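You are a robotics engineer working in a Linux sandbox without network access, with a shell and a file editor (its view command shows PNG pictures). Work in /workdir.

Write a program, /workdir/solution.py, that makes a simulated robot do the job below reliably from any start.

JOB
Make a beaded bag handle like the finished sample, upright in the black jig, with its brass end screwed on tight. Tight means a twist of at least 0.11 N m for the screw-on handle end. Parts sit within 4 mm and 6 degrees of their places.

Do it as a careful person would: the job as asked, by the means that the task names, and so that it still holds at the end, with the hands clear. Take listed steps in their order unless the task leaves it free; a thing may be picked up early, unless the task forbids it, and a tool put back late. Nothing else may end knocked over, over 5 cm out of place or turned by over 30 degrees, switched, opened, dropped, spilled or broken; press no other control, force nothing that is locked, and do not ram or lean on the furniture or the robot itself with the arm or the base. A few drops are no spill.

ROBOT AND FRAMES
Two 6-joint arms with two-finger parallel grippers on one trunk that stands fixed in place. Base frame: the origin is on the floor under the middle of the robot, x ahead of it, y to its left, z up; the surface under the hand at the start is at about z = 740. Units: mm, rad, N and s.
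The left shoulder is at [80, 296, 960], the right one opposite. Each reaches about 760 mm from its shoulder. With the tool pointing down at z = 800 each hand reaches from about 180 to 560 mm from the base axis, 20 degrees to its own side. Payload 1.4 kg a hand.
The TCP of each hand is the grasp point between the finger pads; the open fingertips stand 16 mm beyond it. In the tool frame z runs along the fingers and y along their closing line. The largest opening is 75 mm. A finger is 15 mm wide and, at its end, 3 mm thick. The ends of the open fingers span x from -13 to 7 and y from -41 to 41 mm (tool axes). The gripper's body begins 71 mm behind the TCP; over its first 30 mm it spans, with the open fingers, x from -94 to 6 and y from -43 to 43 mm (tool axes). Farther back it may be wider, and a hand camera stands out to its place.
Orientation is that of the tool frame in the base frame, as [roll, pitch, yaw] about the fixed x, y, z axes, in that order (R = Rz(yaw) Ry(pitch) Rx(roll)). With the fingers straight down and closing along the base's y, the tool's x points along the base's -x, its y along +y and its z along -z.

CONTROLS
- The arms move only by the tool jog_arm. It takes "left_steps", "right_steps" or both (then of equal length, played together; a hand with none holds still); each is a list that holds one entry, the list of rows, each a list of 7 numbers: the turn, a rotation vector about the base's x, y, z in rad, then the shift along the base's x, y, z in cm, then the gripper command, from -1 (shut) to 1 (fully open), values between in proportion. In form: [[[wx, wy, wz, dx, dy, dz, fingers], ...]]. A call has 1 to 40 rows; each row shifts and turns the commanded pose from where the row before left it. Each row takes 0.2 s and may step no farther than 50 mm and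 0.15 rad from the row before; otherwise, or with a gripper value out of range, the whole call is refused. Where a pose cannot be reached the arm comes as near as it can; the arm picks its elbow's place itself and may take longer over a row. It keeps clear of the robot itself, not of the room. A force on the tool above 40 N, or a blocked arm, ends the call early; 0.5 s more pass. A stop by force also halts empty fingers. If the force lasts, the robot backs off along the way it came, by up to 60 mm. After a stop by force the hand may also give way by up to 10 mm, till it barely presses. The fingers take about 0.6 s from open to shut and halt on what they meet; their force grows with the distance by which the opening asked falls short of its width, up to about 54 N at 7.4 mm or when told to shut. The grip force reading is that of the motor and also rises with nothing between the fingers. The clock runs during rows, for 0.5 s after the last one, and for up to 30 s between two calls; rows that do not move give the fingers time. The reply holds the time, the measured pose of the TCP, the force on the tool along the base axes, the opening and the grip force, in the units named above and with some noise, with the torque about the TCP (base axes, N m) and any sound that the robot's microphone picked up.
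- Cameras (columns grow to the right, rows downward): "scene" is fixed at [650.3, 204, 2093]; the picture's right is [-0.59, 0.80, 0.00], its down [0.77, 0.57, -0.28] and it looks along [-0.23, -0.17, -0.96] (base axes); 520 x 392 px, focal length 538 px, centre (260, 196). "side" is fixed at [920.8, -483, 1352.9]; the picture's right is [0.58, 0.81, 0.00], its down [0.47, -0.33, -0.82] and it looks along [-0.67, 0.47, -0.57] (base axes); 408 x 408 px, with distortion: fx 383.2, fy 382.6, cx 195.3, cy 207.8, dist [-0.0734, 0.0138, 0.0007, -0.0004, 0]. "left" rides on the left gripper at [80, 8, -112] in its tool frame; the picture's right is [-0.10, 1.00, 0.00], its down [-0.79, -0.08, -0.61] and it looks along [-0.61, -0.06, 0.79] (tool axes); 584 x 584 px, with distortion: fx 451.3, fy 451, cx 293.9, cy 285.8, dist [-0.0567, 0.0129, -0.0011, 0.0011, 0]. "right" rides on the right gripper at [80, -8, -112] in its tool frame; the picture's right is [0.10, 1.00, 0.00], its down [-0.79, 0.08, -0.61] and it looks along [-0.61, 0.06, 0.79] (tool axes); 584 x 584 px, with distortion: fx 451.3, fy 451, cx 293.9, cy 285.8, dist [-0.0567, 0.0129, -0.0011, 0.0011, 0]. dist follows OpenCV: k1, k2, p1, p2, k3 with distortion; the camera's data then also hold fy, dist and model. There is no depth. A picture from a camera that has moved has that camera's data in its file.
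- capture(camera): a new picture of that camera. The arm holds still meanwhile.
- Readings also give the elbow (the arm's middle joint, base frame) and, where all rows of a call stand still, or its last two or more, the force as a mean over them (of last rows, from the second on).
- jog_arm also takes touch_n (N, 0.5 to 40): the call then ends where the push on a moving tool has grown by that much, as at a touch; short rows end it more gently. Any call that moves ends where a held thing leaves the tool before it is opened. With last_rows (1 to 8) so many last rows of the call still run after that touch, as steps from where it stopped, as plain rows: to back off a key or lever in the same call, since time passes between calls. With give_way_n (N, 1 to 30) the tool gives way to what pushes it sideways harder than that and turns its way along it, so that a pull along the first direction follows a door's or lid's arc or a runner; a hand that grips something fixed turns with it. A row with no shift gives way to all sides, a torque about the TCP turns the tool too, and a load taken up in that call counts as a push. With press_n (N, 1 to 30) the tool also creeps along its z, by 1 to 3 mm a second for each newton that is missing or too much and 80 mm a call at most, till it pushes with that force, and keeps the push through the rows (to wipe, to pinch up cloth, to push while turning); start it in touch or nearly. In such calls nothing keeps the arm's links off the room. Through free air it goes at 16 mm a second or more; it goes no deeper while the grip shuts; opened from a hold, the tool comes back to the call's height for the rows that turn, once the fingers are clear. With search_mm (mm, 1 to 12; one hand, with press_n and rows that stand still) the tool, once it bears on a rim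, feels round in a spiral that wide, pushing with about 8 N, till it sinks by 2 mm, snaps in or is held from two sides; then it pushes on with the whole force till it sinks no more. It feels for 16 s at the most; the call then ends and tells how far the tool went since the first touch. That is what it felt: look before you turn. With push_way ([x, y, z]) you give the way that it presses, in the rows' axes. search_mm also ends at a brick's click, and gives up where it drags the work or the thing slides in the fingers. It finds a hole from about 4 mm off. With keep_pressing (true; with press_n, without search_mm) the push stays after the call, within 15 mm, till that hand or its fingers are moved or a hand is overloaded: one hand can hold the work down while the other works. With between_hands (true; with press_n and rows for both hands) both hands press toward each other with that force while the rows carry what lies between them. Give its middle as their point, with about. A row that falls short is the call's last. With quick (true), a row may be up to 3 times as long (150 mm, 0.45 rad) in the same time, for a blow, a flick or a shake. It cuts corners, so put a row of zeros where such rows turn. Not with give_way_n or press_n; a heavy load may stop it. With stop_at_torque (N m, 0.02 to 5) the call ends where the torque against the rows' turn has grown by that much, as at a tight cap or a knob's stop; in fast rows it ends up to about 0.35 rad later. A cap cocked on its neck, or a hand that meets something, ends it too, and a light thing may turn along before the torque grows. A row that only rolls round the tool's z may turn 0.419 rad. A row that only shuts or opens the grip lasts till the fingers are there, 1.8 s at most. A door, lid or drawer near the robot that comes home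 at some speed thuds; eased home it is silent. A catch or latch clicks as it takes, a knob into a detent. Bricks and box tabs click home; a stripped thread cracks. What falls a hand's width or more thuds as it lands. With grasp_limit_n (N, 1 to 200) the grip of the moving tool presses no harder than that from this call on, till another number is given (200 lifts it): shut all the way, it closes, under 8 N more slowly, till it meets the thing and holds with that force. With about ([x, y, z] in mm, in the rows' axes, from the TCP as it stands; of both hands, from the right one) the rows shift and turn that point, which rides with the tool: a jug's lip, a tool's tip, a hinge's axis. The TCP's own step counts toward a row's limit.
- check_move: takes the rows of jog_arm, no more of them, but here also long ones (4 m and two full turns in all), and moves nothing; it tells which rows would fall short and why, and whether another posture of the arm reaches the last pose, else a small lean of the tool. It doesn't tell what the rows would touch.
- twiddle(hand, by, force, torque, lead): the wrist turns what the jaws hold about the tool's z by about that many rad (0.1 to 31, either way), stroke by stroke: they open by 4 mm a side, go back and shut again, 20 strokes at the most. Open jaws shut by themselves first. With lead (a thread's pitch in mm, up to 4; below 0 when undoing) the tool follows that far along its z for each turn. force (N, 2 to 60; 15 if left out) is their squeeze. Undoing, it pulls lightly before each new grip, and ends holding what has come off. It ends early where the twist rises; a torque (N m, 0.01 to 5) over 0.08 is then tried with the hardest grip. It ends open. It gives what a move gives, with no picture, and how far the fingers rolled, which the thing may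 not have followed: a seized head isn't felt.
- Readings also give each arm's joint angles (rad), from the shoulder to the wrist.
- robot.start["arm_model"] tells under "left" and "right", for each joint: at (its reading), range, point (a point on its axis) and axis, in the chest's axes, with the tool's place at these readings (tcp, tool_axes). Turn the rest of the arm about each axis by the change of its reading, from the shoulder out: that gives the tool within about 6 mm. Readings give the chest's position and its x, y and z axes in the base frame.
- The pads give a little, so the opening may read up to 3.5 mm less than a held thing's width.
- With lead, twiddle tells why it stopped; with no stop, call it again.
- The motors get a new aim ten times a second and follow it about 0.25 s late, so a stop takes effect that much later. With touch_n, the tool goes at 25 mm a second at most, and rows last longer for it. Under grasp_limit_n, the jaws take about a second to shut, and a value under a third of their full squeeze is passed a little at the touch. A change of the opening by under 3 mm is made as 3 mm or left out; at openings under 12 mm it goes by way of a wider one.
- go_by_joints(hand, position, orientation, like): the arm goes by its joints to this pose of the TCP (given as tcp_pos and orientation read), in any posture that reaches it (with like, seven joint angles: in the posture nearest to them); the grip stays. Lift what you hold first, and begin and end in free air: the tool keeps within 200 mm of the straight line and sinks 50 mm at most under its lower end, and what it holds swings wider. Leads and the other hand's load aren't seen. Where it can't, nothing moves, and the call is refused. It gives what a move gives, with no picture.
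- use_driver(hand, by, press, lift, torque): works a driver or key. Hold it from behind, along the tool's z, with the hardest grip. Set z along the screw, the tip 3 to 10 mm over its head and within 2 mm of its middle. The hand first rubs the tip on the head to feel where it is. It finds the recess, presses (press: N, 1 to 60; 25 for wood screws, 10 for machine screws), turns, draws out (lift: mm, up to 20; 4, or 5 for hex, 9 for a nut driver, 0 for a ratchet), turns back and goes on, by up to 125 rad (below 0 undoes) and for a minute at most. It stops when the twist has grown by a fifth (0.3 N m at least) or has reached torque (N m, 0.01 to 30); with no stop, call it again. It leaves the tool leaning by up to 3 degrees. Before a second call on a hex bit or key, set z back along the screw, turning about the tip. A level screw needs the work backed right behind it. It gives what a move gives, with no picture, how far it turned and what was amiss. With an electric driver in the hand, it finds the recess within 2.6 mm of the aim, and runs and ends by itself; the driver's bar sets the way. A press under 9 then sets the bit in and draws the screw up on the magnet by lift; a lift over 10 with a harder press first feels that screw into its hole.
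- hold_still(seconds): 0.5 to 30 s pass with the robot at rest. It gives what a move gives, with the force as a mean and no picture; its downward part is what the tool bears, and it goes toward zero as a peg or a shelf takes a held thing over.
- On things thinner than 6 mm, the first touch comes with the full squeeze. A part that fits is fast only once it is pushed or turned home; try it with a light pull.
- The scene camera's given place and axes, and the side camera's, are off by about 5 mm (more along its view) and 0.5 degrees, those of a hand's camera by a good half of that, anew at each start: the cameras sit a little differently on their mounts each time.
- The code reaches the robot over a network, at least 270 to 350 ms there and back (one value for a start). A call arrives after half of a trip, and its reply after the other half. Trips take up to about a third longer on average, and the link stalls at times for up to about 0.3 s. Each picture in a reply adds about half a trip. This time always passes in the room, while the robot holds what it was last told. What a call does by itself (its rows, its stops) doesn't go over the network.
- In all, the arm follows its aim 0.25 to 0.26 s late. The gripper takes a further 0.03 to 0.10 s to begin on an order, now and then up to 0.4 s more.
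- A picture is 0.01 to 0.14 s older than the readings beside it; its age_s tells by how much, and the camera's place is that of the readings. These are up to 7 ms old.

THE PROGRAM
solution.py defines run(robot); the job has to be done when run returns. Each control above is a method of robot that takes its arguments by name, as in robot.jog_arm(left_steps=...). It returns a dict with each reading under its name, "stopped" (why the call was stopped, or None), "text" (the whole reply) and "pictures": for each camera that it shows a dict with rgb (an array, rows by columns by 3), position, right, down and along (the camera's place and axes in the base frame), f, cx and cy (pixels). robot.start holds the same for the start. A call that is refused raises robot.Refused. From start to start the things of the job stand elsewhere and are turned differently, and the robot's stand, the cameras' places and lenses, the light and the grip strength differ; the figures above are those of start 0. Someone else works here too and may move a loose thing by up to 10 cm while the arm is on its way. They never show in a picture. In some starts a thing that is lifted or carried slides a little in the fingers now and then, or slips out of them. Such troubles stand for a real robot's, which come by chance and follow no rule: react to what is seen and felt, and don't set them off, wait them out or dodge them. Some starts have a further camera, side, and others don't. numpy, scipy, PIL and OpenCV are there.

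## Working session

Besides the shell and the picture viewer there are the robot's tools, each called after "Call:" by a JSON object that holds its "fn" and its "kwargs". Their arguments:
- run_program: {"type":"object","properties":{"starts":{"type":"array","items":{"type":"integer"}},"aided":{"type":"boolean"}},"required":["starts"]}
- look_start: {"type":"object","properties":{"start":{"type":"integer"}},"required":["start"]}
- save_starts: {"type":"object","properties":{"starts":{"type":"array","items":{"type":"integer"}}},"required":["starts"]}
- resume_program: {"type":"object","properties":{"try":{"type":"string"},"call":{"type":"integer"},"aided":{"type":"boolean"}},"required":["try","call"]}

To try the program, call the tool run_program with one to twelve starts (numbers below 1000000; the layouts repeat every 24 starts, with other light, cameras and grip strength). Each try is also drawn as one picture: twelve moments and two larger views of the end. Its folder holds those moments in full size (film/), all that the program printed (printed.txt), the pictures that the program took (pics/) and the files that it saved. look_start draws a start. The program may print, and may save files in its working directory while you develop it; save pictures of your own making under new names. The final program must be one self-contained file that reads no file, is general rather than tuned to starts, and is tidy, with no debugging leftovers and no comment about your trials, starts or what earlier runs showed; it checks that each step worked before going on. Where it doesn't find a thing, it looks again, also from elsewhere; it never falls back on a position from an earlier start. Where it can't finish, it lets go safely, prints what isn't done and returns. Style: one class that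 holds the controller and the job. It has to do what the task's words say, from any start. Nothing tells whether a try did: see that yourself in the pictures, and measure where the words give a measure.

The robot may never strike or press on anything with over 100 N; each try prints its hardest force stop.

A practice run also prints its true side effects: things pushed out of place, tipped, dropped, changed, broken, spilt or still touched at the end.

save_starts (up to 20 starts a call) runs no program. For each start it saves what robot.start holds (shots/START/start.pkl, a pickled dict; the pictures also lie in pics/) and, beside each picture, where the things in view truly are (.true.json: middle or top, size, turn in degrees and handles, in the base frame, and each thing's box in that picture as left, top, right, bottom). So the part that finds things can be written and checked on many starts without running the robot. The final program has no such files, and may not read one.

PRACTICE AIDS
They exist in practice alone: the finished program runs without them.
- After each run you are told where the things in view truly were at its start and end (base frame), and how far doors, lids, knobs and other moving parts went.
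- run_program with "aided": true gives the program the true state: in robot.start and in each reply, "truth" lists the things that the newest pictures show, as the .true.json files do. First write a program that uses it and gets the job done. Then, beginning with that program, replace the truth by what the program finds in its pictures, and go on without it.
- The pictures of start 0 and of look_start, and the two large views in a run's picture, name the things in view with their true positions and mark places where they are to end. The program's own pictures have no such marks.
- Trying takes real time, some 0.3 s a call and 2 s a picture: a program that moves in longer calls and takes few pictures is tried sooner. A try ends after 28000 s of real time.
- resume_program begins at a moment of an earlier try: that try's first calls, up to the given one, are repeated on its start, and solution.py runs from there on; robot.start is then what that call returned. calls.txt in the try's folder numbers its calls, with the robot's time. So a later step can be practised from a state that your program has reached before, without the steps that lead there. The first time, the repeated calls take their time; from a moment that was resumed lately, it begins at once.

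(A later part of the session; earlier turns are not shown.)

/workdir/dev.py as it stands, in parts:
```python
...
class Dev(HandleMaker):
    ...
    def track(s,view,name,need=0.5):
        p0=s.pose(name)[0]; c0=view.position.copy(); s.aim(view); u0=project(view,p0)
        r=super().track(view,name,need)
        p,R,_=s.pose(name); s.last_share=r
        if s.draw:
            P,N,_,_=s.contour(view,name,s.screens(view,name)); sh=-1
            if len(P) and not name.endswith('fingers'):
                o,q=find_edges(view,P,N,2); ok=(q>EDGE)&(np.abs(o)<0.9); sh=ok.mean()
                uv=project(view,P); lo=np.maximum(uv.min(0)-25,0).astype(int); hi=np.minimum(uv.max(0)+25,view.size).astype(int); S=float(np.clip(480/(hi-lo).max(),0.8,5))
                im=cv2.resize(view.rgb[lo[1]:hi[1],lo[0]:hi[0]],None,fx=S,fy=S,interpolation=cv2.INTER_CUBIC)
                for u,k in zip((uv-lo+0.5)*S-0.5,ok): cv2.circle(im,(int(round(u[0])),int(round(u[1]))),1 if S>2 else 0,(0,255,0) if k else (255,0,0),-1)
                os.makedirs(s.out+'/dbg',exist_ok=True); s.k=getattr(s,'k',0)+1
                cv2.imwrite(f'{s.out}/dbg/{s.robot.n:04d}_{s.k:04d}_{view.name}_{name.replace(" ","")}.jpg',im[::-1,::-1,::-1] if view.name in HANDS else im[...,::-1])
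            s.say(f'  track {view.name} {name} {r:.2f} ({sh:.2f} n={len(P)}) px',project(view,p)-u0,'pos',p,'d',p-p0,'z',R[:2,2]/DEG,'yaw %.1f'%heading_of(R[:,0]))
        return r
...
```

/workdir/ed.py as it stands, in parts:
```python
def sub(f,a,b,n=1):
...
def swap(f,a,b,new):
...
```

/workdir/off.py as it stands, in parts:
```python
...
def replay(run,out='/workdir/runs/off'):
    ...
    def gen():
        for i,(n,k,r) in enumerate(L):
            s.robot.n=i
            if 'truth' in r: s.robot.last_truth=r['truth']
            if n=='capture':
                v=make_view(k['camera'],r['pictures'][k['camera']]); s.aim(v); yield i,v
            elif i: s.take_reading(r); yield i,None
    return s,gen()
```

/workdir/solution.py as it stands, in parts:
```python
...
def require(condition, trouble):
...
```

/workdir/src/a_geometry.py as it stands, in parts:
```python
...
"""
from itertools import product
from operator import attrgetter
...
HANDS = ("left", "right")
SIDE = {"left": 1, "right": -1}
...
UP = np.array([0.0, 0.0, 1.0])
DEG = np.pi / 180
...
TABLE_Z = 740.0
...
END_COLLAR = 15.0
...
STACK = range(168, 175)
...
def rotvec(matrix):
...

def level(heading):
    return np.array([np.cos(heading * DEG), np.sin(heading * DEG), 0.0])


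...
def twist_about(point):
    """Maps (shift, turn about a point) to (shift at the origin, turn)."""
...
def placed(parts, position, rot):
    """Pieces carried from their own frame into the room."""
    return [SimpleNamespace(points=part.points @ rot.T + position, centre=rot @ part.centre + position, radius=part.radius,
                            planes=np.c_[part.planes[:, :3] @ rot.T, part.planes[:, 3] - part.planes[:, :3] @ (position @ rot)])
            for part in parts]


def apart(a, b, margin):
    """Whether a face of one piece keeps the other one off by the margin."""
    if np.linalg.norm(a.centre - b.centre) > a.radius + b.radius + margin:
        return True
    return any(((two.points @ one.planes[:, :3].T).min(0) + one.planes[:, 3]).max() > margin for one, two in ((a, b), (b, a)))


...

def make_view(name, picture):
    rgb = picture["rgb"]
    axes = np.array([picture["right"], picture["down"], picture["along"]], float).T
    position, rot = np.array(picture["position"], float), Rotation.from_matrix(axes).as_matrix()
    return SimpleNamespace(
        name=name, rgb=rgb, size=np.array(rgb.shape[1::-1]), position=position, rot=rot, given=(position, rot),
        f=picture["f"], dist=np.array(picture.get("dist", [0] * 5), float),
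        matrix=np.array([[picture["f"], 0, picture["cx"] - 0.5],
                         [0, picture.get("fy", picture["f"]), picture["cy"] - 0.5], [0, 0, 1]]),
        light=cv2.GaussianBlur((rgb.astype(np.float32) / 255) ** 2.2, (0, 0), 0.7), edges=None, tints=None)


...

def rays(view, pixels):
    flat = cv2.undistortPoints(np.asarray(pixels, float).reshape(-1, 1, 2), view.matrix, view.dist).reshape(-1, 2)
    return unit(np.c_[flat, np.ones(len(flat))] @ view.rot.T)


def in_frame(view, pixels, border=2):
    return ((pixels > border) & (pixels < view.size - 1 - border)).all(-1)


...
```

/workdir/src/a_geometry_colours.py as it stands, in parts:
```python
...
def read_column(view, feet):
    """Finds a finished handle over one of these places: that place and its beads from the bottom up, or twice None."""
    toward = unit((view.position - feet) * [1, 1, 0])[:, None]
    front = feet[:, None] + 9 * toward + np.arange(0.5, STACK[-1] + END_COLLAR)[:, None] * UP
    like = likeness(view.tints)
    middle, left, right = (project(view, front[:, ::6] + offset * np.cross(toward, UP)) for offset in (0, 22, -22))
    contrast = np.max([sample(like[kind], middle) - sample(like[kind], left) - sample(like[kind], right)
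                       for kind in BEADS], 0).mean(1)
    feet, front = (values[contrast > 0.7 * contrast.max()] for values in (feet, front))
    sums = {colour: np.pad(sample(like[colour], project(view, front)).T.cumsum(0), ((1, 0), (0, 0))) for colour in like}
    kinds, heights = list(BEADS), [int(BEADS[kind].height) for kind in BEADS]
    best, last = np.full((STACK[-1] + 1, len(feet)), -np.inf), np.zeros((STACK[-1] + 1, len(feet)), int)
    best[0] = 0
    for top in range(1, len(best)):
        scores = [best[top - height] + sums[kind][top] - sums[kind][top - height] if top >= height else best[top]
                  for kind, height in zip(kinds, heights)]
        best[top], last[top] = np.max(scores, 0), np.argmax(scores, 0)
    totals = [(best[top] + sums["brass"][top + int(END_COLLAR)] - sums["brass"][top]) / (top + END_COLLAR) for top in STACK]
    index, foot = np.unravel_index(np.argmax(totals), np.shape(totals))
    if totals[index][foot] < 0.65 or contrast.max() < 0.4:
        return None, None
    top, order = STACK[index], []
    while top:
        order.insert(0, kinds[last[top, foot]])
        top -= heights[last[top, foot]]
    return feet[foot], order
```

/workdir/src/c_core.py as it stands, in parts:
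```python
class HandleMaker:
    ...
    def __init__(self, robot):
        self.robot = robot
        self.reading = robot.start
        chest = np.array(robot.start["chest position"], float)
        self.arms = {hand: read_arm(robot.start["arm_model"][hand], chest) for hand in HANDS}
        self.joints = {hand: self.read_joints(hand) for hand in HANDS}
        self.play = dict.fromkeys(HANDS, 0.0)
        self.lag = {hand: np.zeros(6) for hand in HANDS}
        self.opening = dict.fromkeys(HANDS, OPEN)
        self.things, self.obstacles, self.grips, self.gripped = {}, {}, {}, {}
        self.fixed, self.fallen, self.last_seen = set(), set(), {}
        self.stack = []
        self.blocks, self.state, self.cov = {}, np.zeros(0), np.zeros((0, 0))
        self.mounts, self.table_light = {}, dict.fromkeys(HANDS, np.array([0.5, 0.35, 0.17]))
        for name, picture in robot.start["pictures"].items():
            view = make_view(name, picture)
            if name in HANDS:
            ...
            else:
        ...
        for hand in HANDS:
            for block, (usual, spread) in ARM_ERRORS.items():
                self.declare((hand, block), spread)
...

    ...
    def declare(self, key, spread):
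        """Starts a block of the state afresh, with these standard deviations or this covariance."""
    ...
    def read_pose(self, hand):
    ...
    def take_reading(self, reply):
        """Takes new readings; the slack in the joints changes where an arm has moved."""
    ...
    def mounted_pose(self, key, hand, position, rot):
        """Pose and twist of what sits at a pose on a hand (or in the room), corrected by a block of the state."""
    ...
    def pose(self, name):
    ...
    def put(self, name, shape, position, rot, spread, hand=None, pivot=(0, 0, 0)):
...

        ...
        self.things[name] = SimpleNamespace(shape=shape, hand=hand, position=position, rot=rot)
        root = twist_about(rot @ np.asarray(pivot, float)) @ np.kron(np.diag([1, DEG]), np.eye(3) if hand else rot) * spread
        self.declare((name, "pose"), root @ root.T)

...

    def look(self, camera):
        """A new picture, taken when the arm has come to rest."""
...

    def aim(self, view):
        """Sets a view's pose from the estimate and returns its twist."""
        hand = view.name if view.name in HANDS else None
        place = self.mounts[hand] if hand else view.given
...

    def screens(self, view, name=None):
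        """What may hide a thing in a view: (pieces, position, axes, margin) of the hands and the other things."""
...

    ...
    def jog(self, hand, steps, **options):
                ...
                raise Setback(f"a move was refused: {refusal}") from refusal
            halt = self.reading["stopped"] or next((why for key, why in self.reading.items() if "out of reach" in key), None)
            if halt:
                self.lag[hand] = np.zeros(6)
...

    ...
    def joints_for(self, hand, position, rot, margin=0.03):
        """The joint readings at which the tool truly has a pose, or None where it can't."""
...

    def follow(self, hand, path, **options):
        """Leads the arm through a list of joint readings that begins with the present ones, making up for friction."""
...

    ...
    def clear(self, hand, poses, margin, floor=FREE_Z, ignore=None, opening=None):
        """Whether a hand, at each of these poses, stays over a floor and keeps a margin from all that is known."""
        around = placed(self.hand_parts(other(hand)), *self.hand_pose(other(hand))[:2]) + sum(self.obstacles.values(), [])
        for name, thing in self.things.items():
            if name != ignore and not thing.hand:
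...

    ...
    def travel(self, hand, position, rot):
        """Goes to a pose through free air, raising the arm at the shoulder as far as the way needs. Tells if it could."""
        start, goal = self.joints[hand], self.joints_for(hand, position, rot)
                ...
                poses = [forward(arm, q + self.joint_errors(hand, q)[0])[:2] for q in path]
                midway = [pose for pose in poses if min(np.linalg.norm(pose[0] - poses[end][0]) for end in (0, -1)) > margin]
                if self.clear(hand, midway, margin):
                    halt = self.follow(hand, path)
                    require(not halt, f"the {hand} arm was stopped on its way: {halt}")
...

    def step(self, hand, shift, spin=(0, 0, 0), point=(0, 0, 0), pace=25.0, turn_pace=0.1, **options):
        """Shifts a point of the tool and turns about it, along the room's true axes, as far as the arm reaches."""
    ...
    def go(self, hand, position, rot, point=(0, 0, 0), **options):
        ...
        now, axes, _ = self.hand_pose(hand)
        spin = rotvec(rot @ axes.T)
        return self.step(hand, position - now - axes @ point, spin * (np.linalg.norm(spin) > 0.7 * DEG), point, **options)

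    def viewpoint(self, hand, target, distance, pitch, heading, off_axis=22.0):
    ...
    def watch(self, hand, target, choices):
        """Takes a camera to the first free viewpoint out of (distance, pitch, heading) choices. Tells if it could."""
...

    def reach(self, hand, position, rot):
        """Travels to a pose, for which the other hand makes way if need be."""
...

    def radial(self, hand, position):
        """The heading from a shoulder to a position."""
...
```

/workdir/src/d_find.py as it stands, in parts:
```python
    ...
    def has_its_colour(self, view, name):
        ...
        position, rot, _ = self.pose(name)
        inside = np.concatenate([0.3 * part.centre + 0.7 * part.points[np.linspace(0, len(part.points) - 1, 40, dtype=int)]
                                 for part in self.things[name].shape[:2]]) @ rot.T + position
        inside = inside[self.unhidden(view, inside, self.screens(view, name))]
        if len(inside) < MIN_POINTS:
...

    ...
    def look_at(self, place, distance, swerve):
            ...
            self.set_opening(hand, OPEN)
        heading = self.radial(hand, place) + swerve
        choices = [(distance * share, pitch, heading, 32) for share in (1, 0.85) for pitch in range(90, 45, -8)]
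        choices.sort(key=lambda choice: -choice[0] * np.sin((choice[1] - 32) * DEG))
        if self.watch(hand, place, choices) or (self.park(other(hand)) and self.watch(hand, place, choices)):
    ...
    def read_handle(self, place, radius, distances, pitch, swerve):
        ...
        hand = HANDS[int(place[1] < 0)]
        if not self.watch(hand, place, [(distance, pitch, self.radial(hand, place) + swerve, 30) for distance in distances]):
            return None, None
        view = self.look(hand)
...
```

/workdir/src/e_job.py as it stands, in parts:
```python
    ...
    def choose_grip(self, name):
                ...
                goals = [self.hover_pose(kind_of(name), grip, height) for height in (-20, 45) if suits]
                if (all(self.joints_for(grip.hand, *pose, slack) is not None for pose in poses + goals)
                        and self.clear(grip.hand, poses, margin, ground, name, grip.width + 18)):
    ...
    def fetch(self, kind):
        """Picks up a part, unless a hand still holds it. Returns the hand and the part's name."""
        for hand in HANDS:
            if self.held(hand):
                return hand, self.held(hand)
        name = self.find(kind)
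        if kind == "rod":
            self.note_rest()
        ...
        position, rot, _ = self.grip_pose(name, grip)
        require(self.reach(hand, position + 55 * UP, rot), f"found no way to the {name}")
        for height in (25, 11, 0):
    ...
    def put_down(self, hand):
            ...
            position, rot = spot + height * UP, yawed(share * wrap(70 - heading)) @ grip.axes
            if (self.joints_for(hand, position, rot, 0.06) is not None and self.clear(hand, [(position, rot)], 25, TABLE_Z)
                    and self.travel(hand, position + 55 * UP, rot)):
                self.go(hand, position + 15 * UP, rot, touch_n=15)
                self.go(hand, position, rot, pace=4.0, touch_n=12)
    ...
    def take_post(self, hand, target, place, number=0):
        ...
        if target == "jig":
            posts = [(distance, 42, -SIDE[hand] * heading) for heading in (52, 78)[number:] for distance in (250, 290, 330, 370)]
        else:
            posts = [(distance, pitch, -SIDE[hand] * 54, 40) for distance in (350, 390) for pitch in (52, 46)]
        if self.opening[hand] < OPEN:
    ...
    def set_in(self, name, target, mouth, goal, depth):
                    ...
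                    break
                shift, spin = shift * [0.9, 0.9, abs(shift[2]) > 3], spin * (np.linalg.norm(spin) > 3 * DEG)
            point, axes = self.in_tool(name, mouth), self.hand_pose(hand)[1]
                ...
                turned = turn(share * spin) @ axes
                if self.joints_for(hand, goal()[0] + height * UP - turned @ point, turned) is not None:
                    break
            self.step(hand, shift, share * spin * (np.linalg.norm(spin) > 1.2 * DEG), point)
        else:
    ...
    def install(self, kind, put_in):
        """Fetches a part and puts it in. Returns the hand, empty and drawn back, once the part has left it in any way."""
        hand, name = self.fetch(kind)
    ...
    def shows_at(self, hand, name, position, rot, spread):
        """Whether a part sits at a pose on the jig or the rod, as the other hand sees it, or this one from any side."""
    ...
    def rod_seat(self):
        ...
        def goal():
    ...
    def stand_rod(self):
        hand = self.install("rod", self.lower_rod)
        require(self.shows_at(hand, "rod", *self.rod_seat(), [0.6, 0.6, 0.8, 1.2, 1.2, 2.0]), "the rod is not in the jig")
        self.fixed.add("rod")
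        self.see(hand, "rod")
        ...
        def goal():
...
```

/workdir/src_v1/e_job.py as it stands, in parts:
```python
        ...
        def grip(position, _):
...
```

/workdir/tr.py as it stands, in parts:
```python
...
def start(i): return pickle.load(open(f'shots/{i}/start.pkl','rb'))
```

```bash
cd /workdir && python3 - <<'EOF'
from ed import *
g='src/a_geometry.py'; k='src/a_geometry_colours.py'; c='src/c_core.py'; d='src/d_find.py'; e='src/e_job.py'
swap(g,'    return [SimpleNamespace(points=part.points @ rot.T + position','def apart(','''    return [SimpleNamespace(
        points=part.points @ rot.T + position, centre=rot @ part.centre + position, radius=part.radius,
        planes=np.c_[part.planes[:, :3] @ rot.T, part.planes[:, 3] - part.planes[:, :3] @ (position @ rot)])
        for part in parts]


''')
sub(g,'''.max() > margin for one, two in ((a, b), (b, a)))''','''.max() > margin
               for one, two in ((a, b), (b, a)))''')
sub(g,'''    rgb = picture["rgb"]
    axes = np.array([picture["right"], picture["down"], picture["along"]], float).T
    position, rot = np.array(picture["position"], float), Rotation.from_matrix(axes).as_matrix()
    return SimpleNamespace(
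        name=name, rgb=rgb, size=np.array(rgb.shape[1::-1]), position=position, rot=rot, given=(position, rot),
        f=picture["f"], dist=np.array(picture.get("dist", [0] * 5), float),
''','''    """A hand camera's picture in linear light, with the camera's pose and lens."""
    rgb = picture["rgb"]
    axes = np.array([picture["right"], picture["down"], picture["along"]], float).T
    return SimpleNamespace(
        hand=hand, position=np.array(picture["position"], float), rot=Rotation.from_matrix(axes).as_matrix(),
        size=np.array(rgb.shape[1::-1]), f=picture["f"], dist=np.array(picture.get("dist", [0] * 5), float),
''')
sub(g,'def make_view(name, picture):','def make_view(hand, picture):')
swap(g,'def rays(view, pixels):','def in_frame(','')
sub(k,'''    totals = [(best[top] + sums["brass"][top + int(END_COLLAR)] - sums["brass"][top]) / (top + END_COLLAR) for top in STACK]
''','''    brass = sums["brass"]
    totals = [(best[top] + brass[top + int(END_COLLAR)] - brass[top]) / (top + END_COLLAR) for top in STACK]
''')
sub(c,'''        root = twist_about(rot @ np.asarray(pivot, float)) @ np.kron(np.diag([1, DEG]), np.eye(3) if hand else rot) * spread
''','''        along = np.kron(np.diag([1, DEG]), np.eye(3) if hand else rot)
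        root = twist_about(rot @ np.asarray(pivot, float)) @ along * spread
''')
sub(c,'''            halt = self.reading["stopped"] or next((why for key, why in self.reading.items() if "out of reach" in key), None)
''','''            shortfalls = (why for key, why in self.reading.items() if "out of reach" in key)
            halt = self.reading["stopped"] or next(shortfalls, None)
''')
sub(c,'''[:2]) + sum(self.obstacles.values(), [])
''','''[:2])
        around += chain(*self.obstacles.values())
''')
sub(g,'from itertools import product','from itertools import chain, product')
sub(c,'"""Goes to a pose through free air, raising the arm at the shoulder as far as the way needs. Tells if it could."""','"""Goes to a pose through free air, raising the arm at the shoulder if need be. Tells if it could."""')
sub(c,'''                midway = [pose for pose in poses if min(np.linalg.norm(pose[0] - poses[end][0]) for end in (0, -1)) > margin]
''','''                midway = [pose for pose in poses
                          if min(np.linalg.norm(pose[0] - poses[end][0]) for end in (0, -1)) > margin]
''')
sub(c,'''        spin = rotvec(rot @ axes.T)
        return self.step(hand, position - now - axes @ point, spin * (np.linalg.norm(spin) > 0.7 * DEG), point, **options)
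''','''        spin = beyond(rotvec(rot @ axes.T), 0.7 * DEG)
        return self.step(hand, position - now - axes @ point, spin, point, **options)
''')
sub(g,'def level(heading):','''def beyond(vector, size):
    """A vector, or zero if it is no longer than this."""
    return vector * (np.linalg.norm(vector) > size)


def level(heading):''')
sub(e,'spin * (np.linalg.norm(spin) > 3 * DEG)','beyond(spin, 3 * DEG)')
sub(e,'share * spin * (np.linalg.norm(spin) > 1.2 * DEG)','share * beyond(spin, 1.2 * DEG)')
swap(c,'        for name, picture in robot.start["pictures"].items():','            for block, (usual','''        for hand in HANDS:
            view, (position, rot) = make_view(hand, robot.start["pictures"][hand]), self.read_pose(hand)
            self.mounts[hand] = (rot.T @ (view.position - position), rot.T @ view.rot)
            self.declare((hand, "mount"), [3.0] * 3 + [0.25 * DEG] * 3)
''')
swap(c,'    def look(self, camera):','    def screens(self','''    def look(self, hand):
        """A new picture from a hand's camera, taken when the arm has come to rest."""
        for _ in range(3):
            view = make_view(hand, self.robot.capture(camera=hand)["pictures"][hand])
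            position, rot = self.read_pose(hand)
            if np.linalg.norm(view.position - position - rot @ self.mounts[hand][0]) < 3.5:
                break
            self.take_reading(self.robot.hold_still(seconds=0.5))
        self.aim(view)
        return view

    def aim(self, view):
        """Sets a view's pose from the estimate and returns its twist."""
        view.position, view.rot, twist = self.mounted_pose((view.hand, "mount"), view.hand, *self.mounts[view.hand])
        return twist

''')
import re
for f in (c,d,e,'dev.py'):
    s=open(f).read().replace('view.name','view.hand'); open(f,'w').write(s)
sub('dev.py',"cv2.resize(view.rgb[lo[1]:hi[1],lo[0]:hi[0]],","cv2.resize((view.light[lo[1]:hi[1],lo[0]:hi[0]]**(1/2.2)*255).astype(np.uint8),")
sub('off.py',"if n=='capture':","if n=='capture' and k['camera'] in HANDS:")
sub('off.py',"elif i: s.take","elif i and n!='capture': s.take")
sub(d,'''        inside = np.concatenate([0.3 * part.centre + 0.7 * part.points[np.linspace(0, len(part.points) - 1, 40, dtype=int)]
                                 for part in self.things[name].shape[:2]]) @ rot.T + position
''','''        inside = [0.3 * part.centre + 0.7 * part.points[np.linspace(0, len(part.points) - 1, 40, dtype=int)]
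                  for part in self.things[name].shape[:2]]
        inside = np.concatenate(inside) @ rot.T + position
''')
sub(d,'''        if not self.watch(hand, place, [(distance, pitch, self.radial(hand, place) + swerve, 30) for distance in distances]):
''','''        heading = self.radial(hand, place) + swerve
        if not self.watch(hand, place, [(distance, pitch, heading, 30) for distance in distances]):
''')
sub(e,'''            if (self.joints_for(hand, position, rot, 0.06) is not None and self.clear(hand, [(position, rot)], 25, TABLE_Z)
                    and self.travel(hand, position + 55 * UP, rot)):
''','''            if (self.can_reach(hand, position, rot, 0.06) and self.clear(hand, [(position, rot)], 25.0, TABLE_Z)
                    and self.travel(hand, position + 55 * UP, rot)):
''')
sub(c,'''    def follow(self''','''    def can_reach(self, hand, position, rot, margin=0.03):
        return self.joints_for(hand, position, rot, margin) is not None

    def follow(self''')
sub(c,'self.joints_for(hand, position, rot, 0.06) is not None','self.can_reach(hand, position, rot, 0.06)')
sub(e,'self.joints_for(grip.hand, *pose, slack) is not None','self.can_reach(grip.hand, *pose, slack)')
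sub(e,'self.joints_for(hand, goal()[0] + height * UP - turned @ point, turned) is not None','self.can_reach(hand, goal()[0] + height * UP - turned @ point, turned)')
sub(c,'def reach(self','def get_to(self'); sub(e,'self.reach(','self.get_to(',2)
sub(e,'''            posts = [(distance, 42, -SIDE[hand] * heading) for heading in (52, 78)[number:] for distance in (250, 290, 330, 370)]
''','''            posts = [(distance, 42, -SIDE[hand] * heading)
                     for heading in (52, 78)[number:] for distance in (250, 290, 330, 370)]
''')
sub(e,'"""Fetches a part and puts it in. Returns the hand, empty and drawn back, once the part has left it in any way."""','"""Fetches a part and puts it in. Returns the hand, drawn back, once the part has left it in any way."""')
sub(e,'''        require(self.shows_at(hand, "rod", *self.rod_seat(), [0.6, 0.6, 0.8, 1.2, 1.2, 2.0]), "the rod is not in the jig")
''','''        spread = [0.6, 0.6, 0.8, 1.2, 1.2, 2.0]
        require(self.shows_at(hand, "rod", *self.rod_seat(), spread), "the rod is not in the jig")
''')
EOF
./release.sh; sed -n '/# -* handling parts/,$p' solution.py
```

```text
unused __init__
long lines []
lint done
    # ------------------------------------------------------------ handling parts

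    def in_tool(self, name, point):
        """A point of a held thing, in the frame of its hand."""
        position, rot, _ = self.pose(name)
        base, axes, _ = self.hand_pose(self.things[name].hand)
        return (position + rot @ point - base) @ axes

    def rod_point(self, height):
        position, rot, _ = self.pose("rod")
        return position + height * rot[:, 2]

    def hover_pose(self, kind, grip, height):
        """The tool's pose when it holds a part upright, at a height over where it is to go in."""
        if kind == "rod":
            jig, upright, _ = self.pose("jig")
            foot, rot = jig + JIG_HEIGHT * UP, upright @ tool_axes(grip.pitch, grip.lean)
        else:
            foot = self.rod_point(ROD_LENGTH + (BEADS[kind].height / 2 if kind in BEADS else 0))
            rot = tool_axes(grip.pitch, self.radial(grip.hand, foot))
        return foot + height * UP + GRIPS[kind].hold - rot @ GRIPS[kind].pad, rot

    def grip_pose(self, name, grip):
        """The tool's pose for a grip on a thing, with the fingertips just over what it lies on."""
        position, rot, _ = self.pose(name)
        way = GRIPS[kind_of(name)]
        axes = rot @ grip.twin @ tool_axes(grip.pitch, grip.lean)
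        tcp = position + rot @ way.hold - axes @ way.pad
        ground = TABLE_Z
        if kind_of(name) in BEADS:
            ground = max(ground, position[2] + (self.things[name].shape[0].points @ rot[2]).min())
        tips = min((part.points @ axes[2]).min() for part in fingers(grip.width + 18)) + tcp[2]
        return tcp + max(0.0, ground + 1.5 - tips) * UP, axes, ground

    def grips_on(self, name, more_pitches):
        """The grips on a thing that come from above, the easiest first."""
        kind, (position, rot, _) = kind_of(name), self.pose(name)
        way, grips = GRIPS[kind], []
        for hand, twin, pitch, lean in product(HANDS, way.twins, way.pitches + more_pitches, way.leans):
            lean *= -SIDE[hand]
            axes = rot @ twin @ tool_axes(pitch, lean)
            if axes[2, 2] < -0.5 and abs(axes[2, 1]) < (0.65 if kind == "rod" else 0.2):
                swerve = np.arccos(np.clip(axes[:, 1] @ level(self.radial(hand, position) + 90), -1, 1)) / DEG
                cost = 0.25 * swerve + 100 * abs(axes[2, 1]) + abs(pitch - 50) - 0.1 * SIDE[hand] * position[1]
                width = np.ptp(SHAPES[kind][-1].points @ tool_axes(pitch, lean)[:, 1])
                grips.append(SimpleNamespace(hand=hand, twin=twin, pitch=pitch, lean=lean, width=width, cost=cost))
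        return sorted(grips, key=attrgetter("cost"))

    def choose_grip(self, name):
        """The easiest grip that is free and in reach; if possible one that `suits`, being in reach at the goal too."""
        for suits in (True, False):
            grips = self.grips_on(name, () if suits else ODD_PITCHES)
            for (slack, margin), grip in product(((0.1, 5.0), (0.06, 2.5), (0.02, 0.5)), grips):
                tcp, grip.axes, ground = self.grip_pose(name, grip)
                poses = [(tcp + rise * UP, grip.axes) for rise in (0, 30, 65)]
                goals = [self.hover_pose(kind_of(name), grip, height) for height in (-20, 45) if suits]
                if (all(self.can_reach(grip.hand, *pose, slack) for pose in poses + goals)
                        and self.clear(grip.hand, poses, margin, ground, name, grip.width + 18)):
                    grip.suits = suits
                    return grip
        raise Setback(f"found no free grip on the {name}")

    def close_in(self, hand, position):
        """Makes up for what the arm has fallen short of a position, by short guarded moves."""
        for _ in range(4):
            now, axes, _ = self.hand_pose(hand)
            miss = position - now
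            if abs(miss @ axes[:, 1]) < 1.2 and np.hypot(*miss[:2]) < 2.0 and -1.5 < miss[2] < 2.0:
                return
            require(np.linalg.norm(self.reading[hand + "_force"]) < 12, f"the {hand} hand met something")
            self.step(hand, 0.9 * miss, touch_n=12)
        require(np.linalg.norm(position - self.hand_pose(hand)[0]) < 4, f"the {hand} hand did not get to its place")

    def shut_on(self, hand, name, width):
        """Shuts the fingers, and tells by their opening whether they hold a thing of this width."""
        found = self.set_opening(hand, 0.0, grasp_limit_n=GRIPS[kind_of(name)].force)
        if max(1.5, width - 4.5) < found < width + 2.5:
            self.loosen(name, [1.0, 1.0, 1.0, 1.5, 1.5, 1.5], hand, GRIPS[kind_of(name)].hold)
            self.gripped[hand] = found
        return self.held(hand) == name

    def fetch(self, kind):
        """Picks up a part, unless a hand still holds it. Returns the hand and the part's name."""
        for hand in HANDS:
            if self.held(hand):
                return hand, self.held(hand)
        name = self.find(kind)
        if kind == "rod":
            self.note_rest()
        grip = self.choose_grip(name)
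        hand = grip.hand
        self.things[name].rot, grip.twin = self.things[name].rot @ grip.twin, np.eye(3)
        self.set_opening(hand, grip.width + 18)
        position, rot, _ = self.grip_pose(name, grip)
        require(self.get_to(hand, position + 55 * UP, rot), f"found no way to the {name}")
        for height in (25, 11, 0):
            view = self.look(hand)
            if not self.track(view, name, FAINTLY):
                self.loosen(name, [4.0, 4.0, 3.0, 2.0, 2.0, 6.0], pivot=GRIPS[kind].hold)
                if not self.track(view, name, FAINTLY):
                    self.forget(name)
                    raise Setback(f"the {name} is not where it was")
            position, rot, _ = self.grip_pose(name, grip)
            self.go(hand, position + height * UP, rot, touch_n=15)
        self.close_in(hand, position)
        if not self.shut_on(hand, name, grip.width):
            self.lose(name)
            raise Setback(f"the fingers did not get hold of the {name}")
        self.grips[hand] = grip
        self.step(hand, 14 * UP, pace=5.0)
        self.step(hand, 50 * UP)
        if not grip.suits:
            self.put_down(hand)
            raise Setback(f"the {name} had to be laid down anew")
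        return hand, name

    def put_down(self, hand):
        """Lays what a hand holds on a free spot of the table, turned so that it is easy to take again."""
        name, grip = self.held(hand), self.grips[hand]
        heading = heading_of(grip.axes @ self.hand_pose(hand)[1].T @ self.pose(name)[1][:, 2])
        height = 1.0 - min((part.points @ grip.axes[2]).min() for part in self.hand_parts(hand))
        self.park(other(hand))
        for share, spot in product((1, 0.7, 0.4, 0), SPOTS):
            position, rot = spot + height * UP, yawed(share * wrap(70 - heading)) @ grip.axes
            if (self.can_reach(hand, position, rot, 0.06) and self.clear(hand, [(position, rot)], 25.0, TABLE_Z)
                    and self.travel(hand, position + 55 * UP, rot)):
                self.go(hand, position + 15 * UP, rot, touch_n=15)
                self.go(hand, position, rot, pace=4.0, touch_n=12)
                self.let_go(hand, grip.width + 18)
                self.step(hand, 60 * UP)
                self.lose(name)
                return
        raise Setback(f"found no place to put the {name} down")

    def still_held(self, hand):
        """Tells whether a hand still has its load, and forgets a load that is gone."""
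        name = self.held(hand)
        if name and self.reading[hand + "_width"] < max(1.5, self.gripped[hand] - 5):
            self.forget(name)
        return self.held(hand) is not None

    def gauge(self, name, target, slide):
        """Looks at a held thing and its target with both cameras, allowing that it has slid in the fingers."""
        hand = self.things[name].hand
        for share in (slide, 2.5):
            require(self.still_held(hand), f"the {name} has slipped out of the fingers")
            turns = [10, 6, 4] if name == "rod" else [2, 4, 2]
            self.loosen(name, share * np.array([3.0, 0.8, 3.0, *turns]), hand, GRIPS[kind_of(name)].hold)
            if name in self.see(hand, name, *[target] * (target == "rod")):
                self.see(other(hand), name, target)
                return
        raise Setback(f"lost sight of the {name}")

    def take_post(self, hand, target, place, number=0):
        """Takes a camera to where it watches the other hand at the jig or the rod; the jig has a second such post."""
        if target == "jig":
            posts = [(distance, 42, -SIDE[hand] * heading)
                     for heading in (52, 78)[number:] for distance in (250, 290, 330, 370)]
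        else:
            posts = [(distance, pitch, -SIDE[hand] * 54, 40) for distance in (350, 390) for pitch in (52, 46)]
        if self.opening[hand] < OPEN:
            self.set_opening(hand, OPEN)
        return self.watch(hand, place + 10 * UP, posts)

    def set_in(self, name, target, mouth, goal, depth):
        """Carries a held thing over its target, lines up its point `mouth` and lowers it by `depth` past the goal.

        `goal` gives the place for that point and the turn that the thing still needs."""
        hand = self.things[name].hand
        require(self.still_held(hand), f"the {name} has slipped out of the fingers")
        self.take_post(other(hand), target, goal()[0])
        hover = self.hover_pose(kind_of(name), self.grips[hand], 38)
        require(self.get_to(hand, *hover), f"found no way to carry the {name}")

        def miss():
            position, rot, _ = self.pose(name)
            return goal()[0] - position - rot @ mouth

        for attempt in range(12):
            if attempt <= (target == "jig"):
                require(self.take_post(other(hand), target, goal()[0], attempt), "found no place to watch from")
            self.gauge(name, target, 0.3 if attempt else 1.0)
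            height, spin = 7 if attempt else 20, goal()[1]
            shift = miss() + height * UP
            if attempt > 1:
                if np.hypot(*shift[:2]) < 0.4 + 0.1 * attempt and abs(shift[2]) < 4:
                    break
                shift, spin = shift * [0.9, 0.9, abs(shift[2]) > 3], beyond(spin, 3 * DEG)
            point, axes = self.in_tool(name, mouth), self.hand_pose(hand)[1]
            for share in (1, 0.7, 0.4, 0):
                turned = turn(share * spin) @ axes
                if self.can_reach(hand, goal()[0] + height * UP - turned @ point, turned):
                    break
            self.step(hand, shift, share * beyond(spin, 1.2 * DEG), point)
        else:
            raise Setback(f"could not line up the {name}")
        for push in range(4):
            self.step(hand, miss() * [push > 0, push > 0, 1] - (depth + 1.5) * UP, pace=4.0, touch_n=14)
            self.gauge(name, target, 0.3)
            require(np.hypot(*miss()[:2]) < 4.0, f"the {name} went past its place")
            if miss()[2] > 0.7 * depth:
                return
            require(np.linalg.norm(self.reading[hand + "_force"]) < 10, f"the {name} does not go in")
        raise Setback(f"the {name} does not go in")

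    def let_go(self, hand, opening):
        """Opens the fingers; what they held stays in the room."""
        if self.held(hand):
            self.loosen(self.held(hand), [1.5, 1.5, 1.0, 1.0, 1.0, 3.0])
        self.set_opening(hand, opening)

    def back_off(self, hand):
        """Takes an empty hand level away from the rod, or any hand up from where it is low."""
        position, axes, _ = self.hand_pose(hand)
        by_rod = "jig" in self.things and np.hypot(*(position - self.pose("jig")[0])[:2]) < 45
        if by_rod and not self.held(hand):
            self.step(hand, 15 * UP - 60 * level(heading_of(axes[:, 1]) - 90))
        elif by_rod or position[2] < FREE_Z + 40:
            self.step(hand, max(30, FREE_Z + 50 - position[2]) * UP)

    # ------------------------------------------------------------ the steps of the job

    def install(self, kind, put_in):
        """Fetches a part and puts it in. Returns the hand, drawn back, once the part has left it in any way."""
        hand, name = self.fetch(kind)
        try:
            put_in(hand, name)
        except Setback as setback:
            if self.still_held(hand):
                raise
            self.report(setback)
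        self.let_go(hand, self.grips[hand].width + 20)
        self.back_off(hand)
        if name in self.things:
            self.forget(name)
        return hand

    def shows_at(self, hand, name, position, rot, spread):
        """Whether a part sits at a pose on the jig or the rod, as the other hand sees it, or this one from any side."""
        self.put(name, SHAPES[kind_of(name)], position, rot, spread, pivot=20 * UP * (name == "rod"))
        target = position + 80 * UP * (name == "rod")
        for camera, swerve in ((other(hand), None), (hand, 0), (hand, 35), (hand, -35)):
            heading = self.radial(hand, target) + (swerve or 0)
            if swerve is None or self.watch(hand, target, [(280, pitch, heading) for pitch in (40, 50)]):
                view = self.look(camera)
                if self.track(view, name, 0.45) and (name == "rod" or self.has_its_colour(view, name)):
                    return True
        self.lose(name)
        return False

    def rod_seat(self):
        position, rot, _ = self.pose("jig")
        return position + (JIG_HEIGHT - SLOT_DEPTH) * UP, rot

    def lower_rod(self, hand, name):
        def goal():
            seat, rot = self.rod_seat()
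            return seat + SLOT_DEPTH * UP, rotvec(rot @ self.pose(name)[1].T)

        self.set_in(name, "jig", np.zeros(3), goal, 12)
        for _ in range(3):
            self.step(hand, (self.rod_seat()[0] - self.pose(name)[0]) * UP, pace=4.0, touch_n=12)
            self.let_go(hand, 16.0)
            self.loosen(name, [1.0, 1.0, 6.0, 2.0, 2.0, 3.0], pivot=20 * UP)
            require(name in self.see(other(hand), "jig", name), "lost sight of the rod")
            if self.pose(name)[0][2] < self.rod_seat()[0][2] + 2.0:
                return
            require(self.shut_on(hand, name, self.grips[hand].width), "the fingers did not get hold of the rod")
        raise Setback("the rod does not go down into the jig")

    def stand_rod(self):
        hand = self.install("rod", self.lower_rod)
        spread = [0.6, 0.6, 0.8, 1.2, 1.2, 2.0]
        require(self.shows_at(hand, "rod", *self.rod_seat(), spread), "the rod is not in the jig")
        self.fixed.add("rod")
        self.see(hand, "rod")

    def stack_top(self):
        return ROD_SHOULDER + sum(BEADS[kind].height for kind in self.stack)

    def onto_rod(self, name, mouth, depth):
        def goal():
            return self.rod_point(ROD_LENGTH), np.cross(self.pose(name)[1][:, 2], self.pose("rod")[1][:, 2])

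        self.loosen("rod", [0.3, 0.3, 0.3, 0.7, 0.7, 0.5], pivot=20 * UP)
        self.set_in(name, "rod", mouth, goal, depth)

    def thread_bead(self, kind):
        half = BEADS[kind].height / 2
        seat = self.stack_top() + half

        def slide_down(hand, name):
            self.onto_rod(name, -half * UP, 10)
            self.step(hand, self.rod_point(max(seat + 2, ROD_LENGTH - 82)) - self.pose(name)[0], pace=12.0)

        hand, name = self.install(kind, slide_down), f"{kind} bead on the rod"
        pose = self.rod_point(seat), self.pose("rod")[1]
        require(self.shows_at(hand, name, *pose, [1.2, 1.2, 1.5, 1.5, 1.5, 1.0]), f"there is no {name}")
        del self.things[name]
        self.obstacles.setdefault("stack", []).extend(placed(SHAPES[kind], *pose))
        self.stack.append(kind)

    def set_end_on(self):
        hand = self.install("end", lambda hand, name: self.onto_rod(name, np.zeros(3), 5.5))
        pose = self.rod_point(ROD_LENGTH - 6), yawed(heading_of(self.last_seen["end"][1][:, 0]))
        require(self.shows_at(hand, "end", *pose, [1.5, 1.5, 1.5, 2.0, 2.0, 8.0]), "the brass end is not on the rod")
        self.fixed.add("end")

    def grip_tab(self, hand, highest):
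        """Turns the open hand about the brass end, at most to a heading, and grips its tab, flat or by the edges."""
        way, (position, rot, _) = GRIPS["end"], self.pose("end")
        heading = highest - (highest - heading_of(rot[:, 0])) % 90
        axes = tool_axes(32, heading)
        if np.linalg.norm(self.hand_pose(hand)[0] - position - way.hold) > 25:
            self.set_opening(hand, AJAR)
            require(self.travel(hand, position + way.hold + 45 * UP - axes @ way.pad, axes), "found no way to the tab")
            self.see(hand, "end")
        self.go(hand, self.pose("end")[0] + way.hold, axes, way.pad, turn_pace=0.14)
        if not self.see(hand, "end") | self.see(other(hand), "end"):
            self.loosen("end", [4.0, 4.0, 3.0, 3.0, 3.0, 20.0])
            if not self.see(hand, "end") | self.see(other(hand), "end"):
                self.lose("end")
                raise Setback("the brass end is no longer on the rod")
        position, rot, _ = self.pose("end")
        self.close_in(hand, position + way.hold - axes @ way.pad)
        width = np.ptp(END[1].points @ np.round(axes[:, 1] @ rot))
        require(self.shut_on(hand, "end", width), "the fingers did not get hold of the tab")

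    def turn_end(self, hand, degrees, **options):
        """Turns the brass end clockwise, pressing lightly. Returns why it stopped early, and the twist after it."""
        axis = self.in_tool("end", np.zeros(3))
        halt = self.step(hand, -degrees / 90 * UP, -degrees * DEG * UP, axis, turn_pace=0.1, **options)
        return halt, self.reading[hand + "_torque"][2]

    def screw_on_end(self):
        """Screws the brass end on by quarter turns about the rod, and returns the twist that it took at last."""
        if "end" not in self.fixed:
            self.set_end_on()
        hand, free, tip = "right", [], self.rod_point(ROD_LENGTH)
        lowest = self.radial(hand, tip) - 44
        require(self.take_post(other(hand), "rod", tip), "found no place to watch from")
        for _ in range(60):
            self.grip_tab(hand, lowest + 96)
            heading = heading_of(self.hand_pose(hand)[1][:, 1]) - 90
            halt, twist = self.turn_end(hand, max(heading - lowest, 10), stop_at_torque=TIGHT)
            idle = np.median(free) if free else 0.05
            for _ in range(3 if halt else 0):
                twist = self.turn_end(hand, 4)[1]
                if twist - idle > TIGHT:
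                    break
            self.let_go(hand, AJAR)
            gap = self.pose("end")[0][2] - self.rod_point(self.stack_top())[2]
            if twist - idle > TIGHT and gap < 3.0:
                self.back_off(hand)
                return twist - idle
            free += [twist] * (not halt)
        raise Setback("the brass end does not get tight")

    # ------------------------------------------------------------ the whole job

    def recover(self, keep_load):
        """Takes both hands into free air. They open, and keep or lay down a part that they carry."""
        for hand in HANDS:
            if not self.still_held(hand) or self.held(hand) in self.fixed:
                self.let_go(hand, max(self.opening[hand], AJAR))
            self.back_off(hand)
        for hand in HANDS:
            if self.held(hand) and not keep_load:
                self.put_down(hand)

    @staticmethod
    def report(setback):
        print(f"Setback: {setback}.")

    def persist(self, step, *arguments):
        """Tries a step until it works, a few times at most; now and then it begins anew with empty hands."""
        for failures in range(TRIES):
            try:
                if failures:
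                    self.recover(keep_load=failures % 4 != 0)
                return step(*arguments)
            except Setback as setback:
                self.report(setback)
        raise Setback(f"it failed {TRIES} times")

    def inspect(self, order):
        """Looks whether the handle in the jig is like the sample."""
        for hand in HANDS:
            self.park(hand)
        require(any(self.read_handle(self.rod_point(130), 25, (340, 380, 420), 40, swerve)[1] == order
                    for swerve in (0, 25, -25)), "the handle does not look like the sample")

    def clear_away(self):
        """Leaves both hands empty and clear of the work."""
        self.recover(keep_load=False)
        for hand in HANDS:
            self.park(hand)

    def make(self):
        to_do = ["standing the rod in the jig", "threading the beads", "screwing the end on tight", "the last check"]
        try:
            self.persist(self.get_bearings)
            order = self.persist(self.read_sample)
            for side in SIDE.values():
                self.persist(self.look_over, np.array([500, 230 * side, TABLE_Z]), 400)
            self.persist(self.stand_rod)
            del to_do[0]
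            for kind in order:
                self.persist(self.thread_bead, kind)
            del to_do[0]
            twist = self.persist(self.screw_on_end)
            del to_do[0]
            self.inspect(order)
            print(f"Done: {', '.join(order)}, and the brass end tight with {twist:.2f} N m.")
        except Exception as trouble:
            print(f"Not done: {', '.join(to_do)} ({trouble}).")
        try:
            self.persist(self.clear_away)
        except Setback as setback:
            print(f"Not done: clearing away ({setback}).")


def run(robot):
    HandleMaker(robot).make()
```

```bash
cd /workdir && ls && wc -l solution.py src/*.py && cat release.sh
```

```text
__pycache__
beadfit.py
build.sh
c1.py
c2.pkl
c2.py
c3.py
cal1.py
cal2.py
dev.py
dg.sh
e1.py
e2.py
e3.py
e4.py
ed.py
exbase.py
fing.py
gam.py
geo0.py
jig.py
jigcams.pkl
kin.py
lag.py
lag2.py
lag3.py
last.sh
lint.py
m1.pkl
m1.py
m2.py
mont.py
off.py
p1.pkl
p1.py
p10.py
p2.py
p3.py
p4.py
p5.py
p6.py
p7.py
p8.py
p9.py
pics
prof.py
q1.py
q2.py
q3.py
q4.py
q5.py
q6.py
release.sh
runs
sample_views.pkl
scan_views.pkl
sh2.py
shots
show.py
solution.py
src
src_bak_ctx4
src_bak_ctx5
src_bak_ctx6_mid
src_bak_ctx7
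src_v1
start0
stubs.py
t.py
t1.py
t2.py
t3.py
t4.py
t5.py
t6.py
t7.py
tell.py
tr.py
v
vis.py
x1.py
x10.py
x11.py
x12.py
x13.py
x14.py
x15.py
x16.py
x17.py
x18.py
x2.py
x3.py
x4.py
x5.py
x6.py
x7.py
x8.py
x9.py
  1620 solution.py
   371 src/a_geometry.py
   150 src/a_geometry_colours.py
    76 src/b_consts.py
   388 src/c_core.py
   210 src/d_find.py
   421 src/e_job.py
     4 src/z_run.py
  3240 total
#!/bin/bash
cd /workdir; cat src/[a-z]_*.py > solution.py; python3 lint.py -u
```

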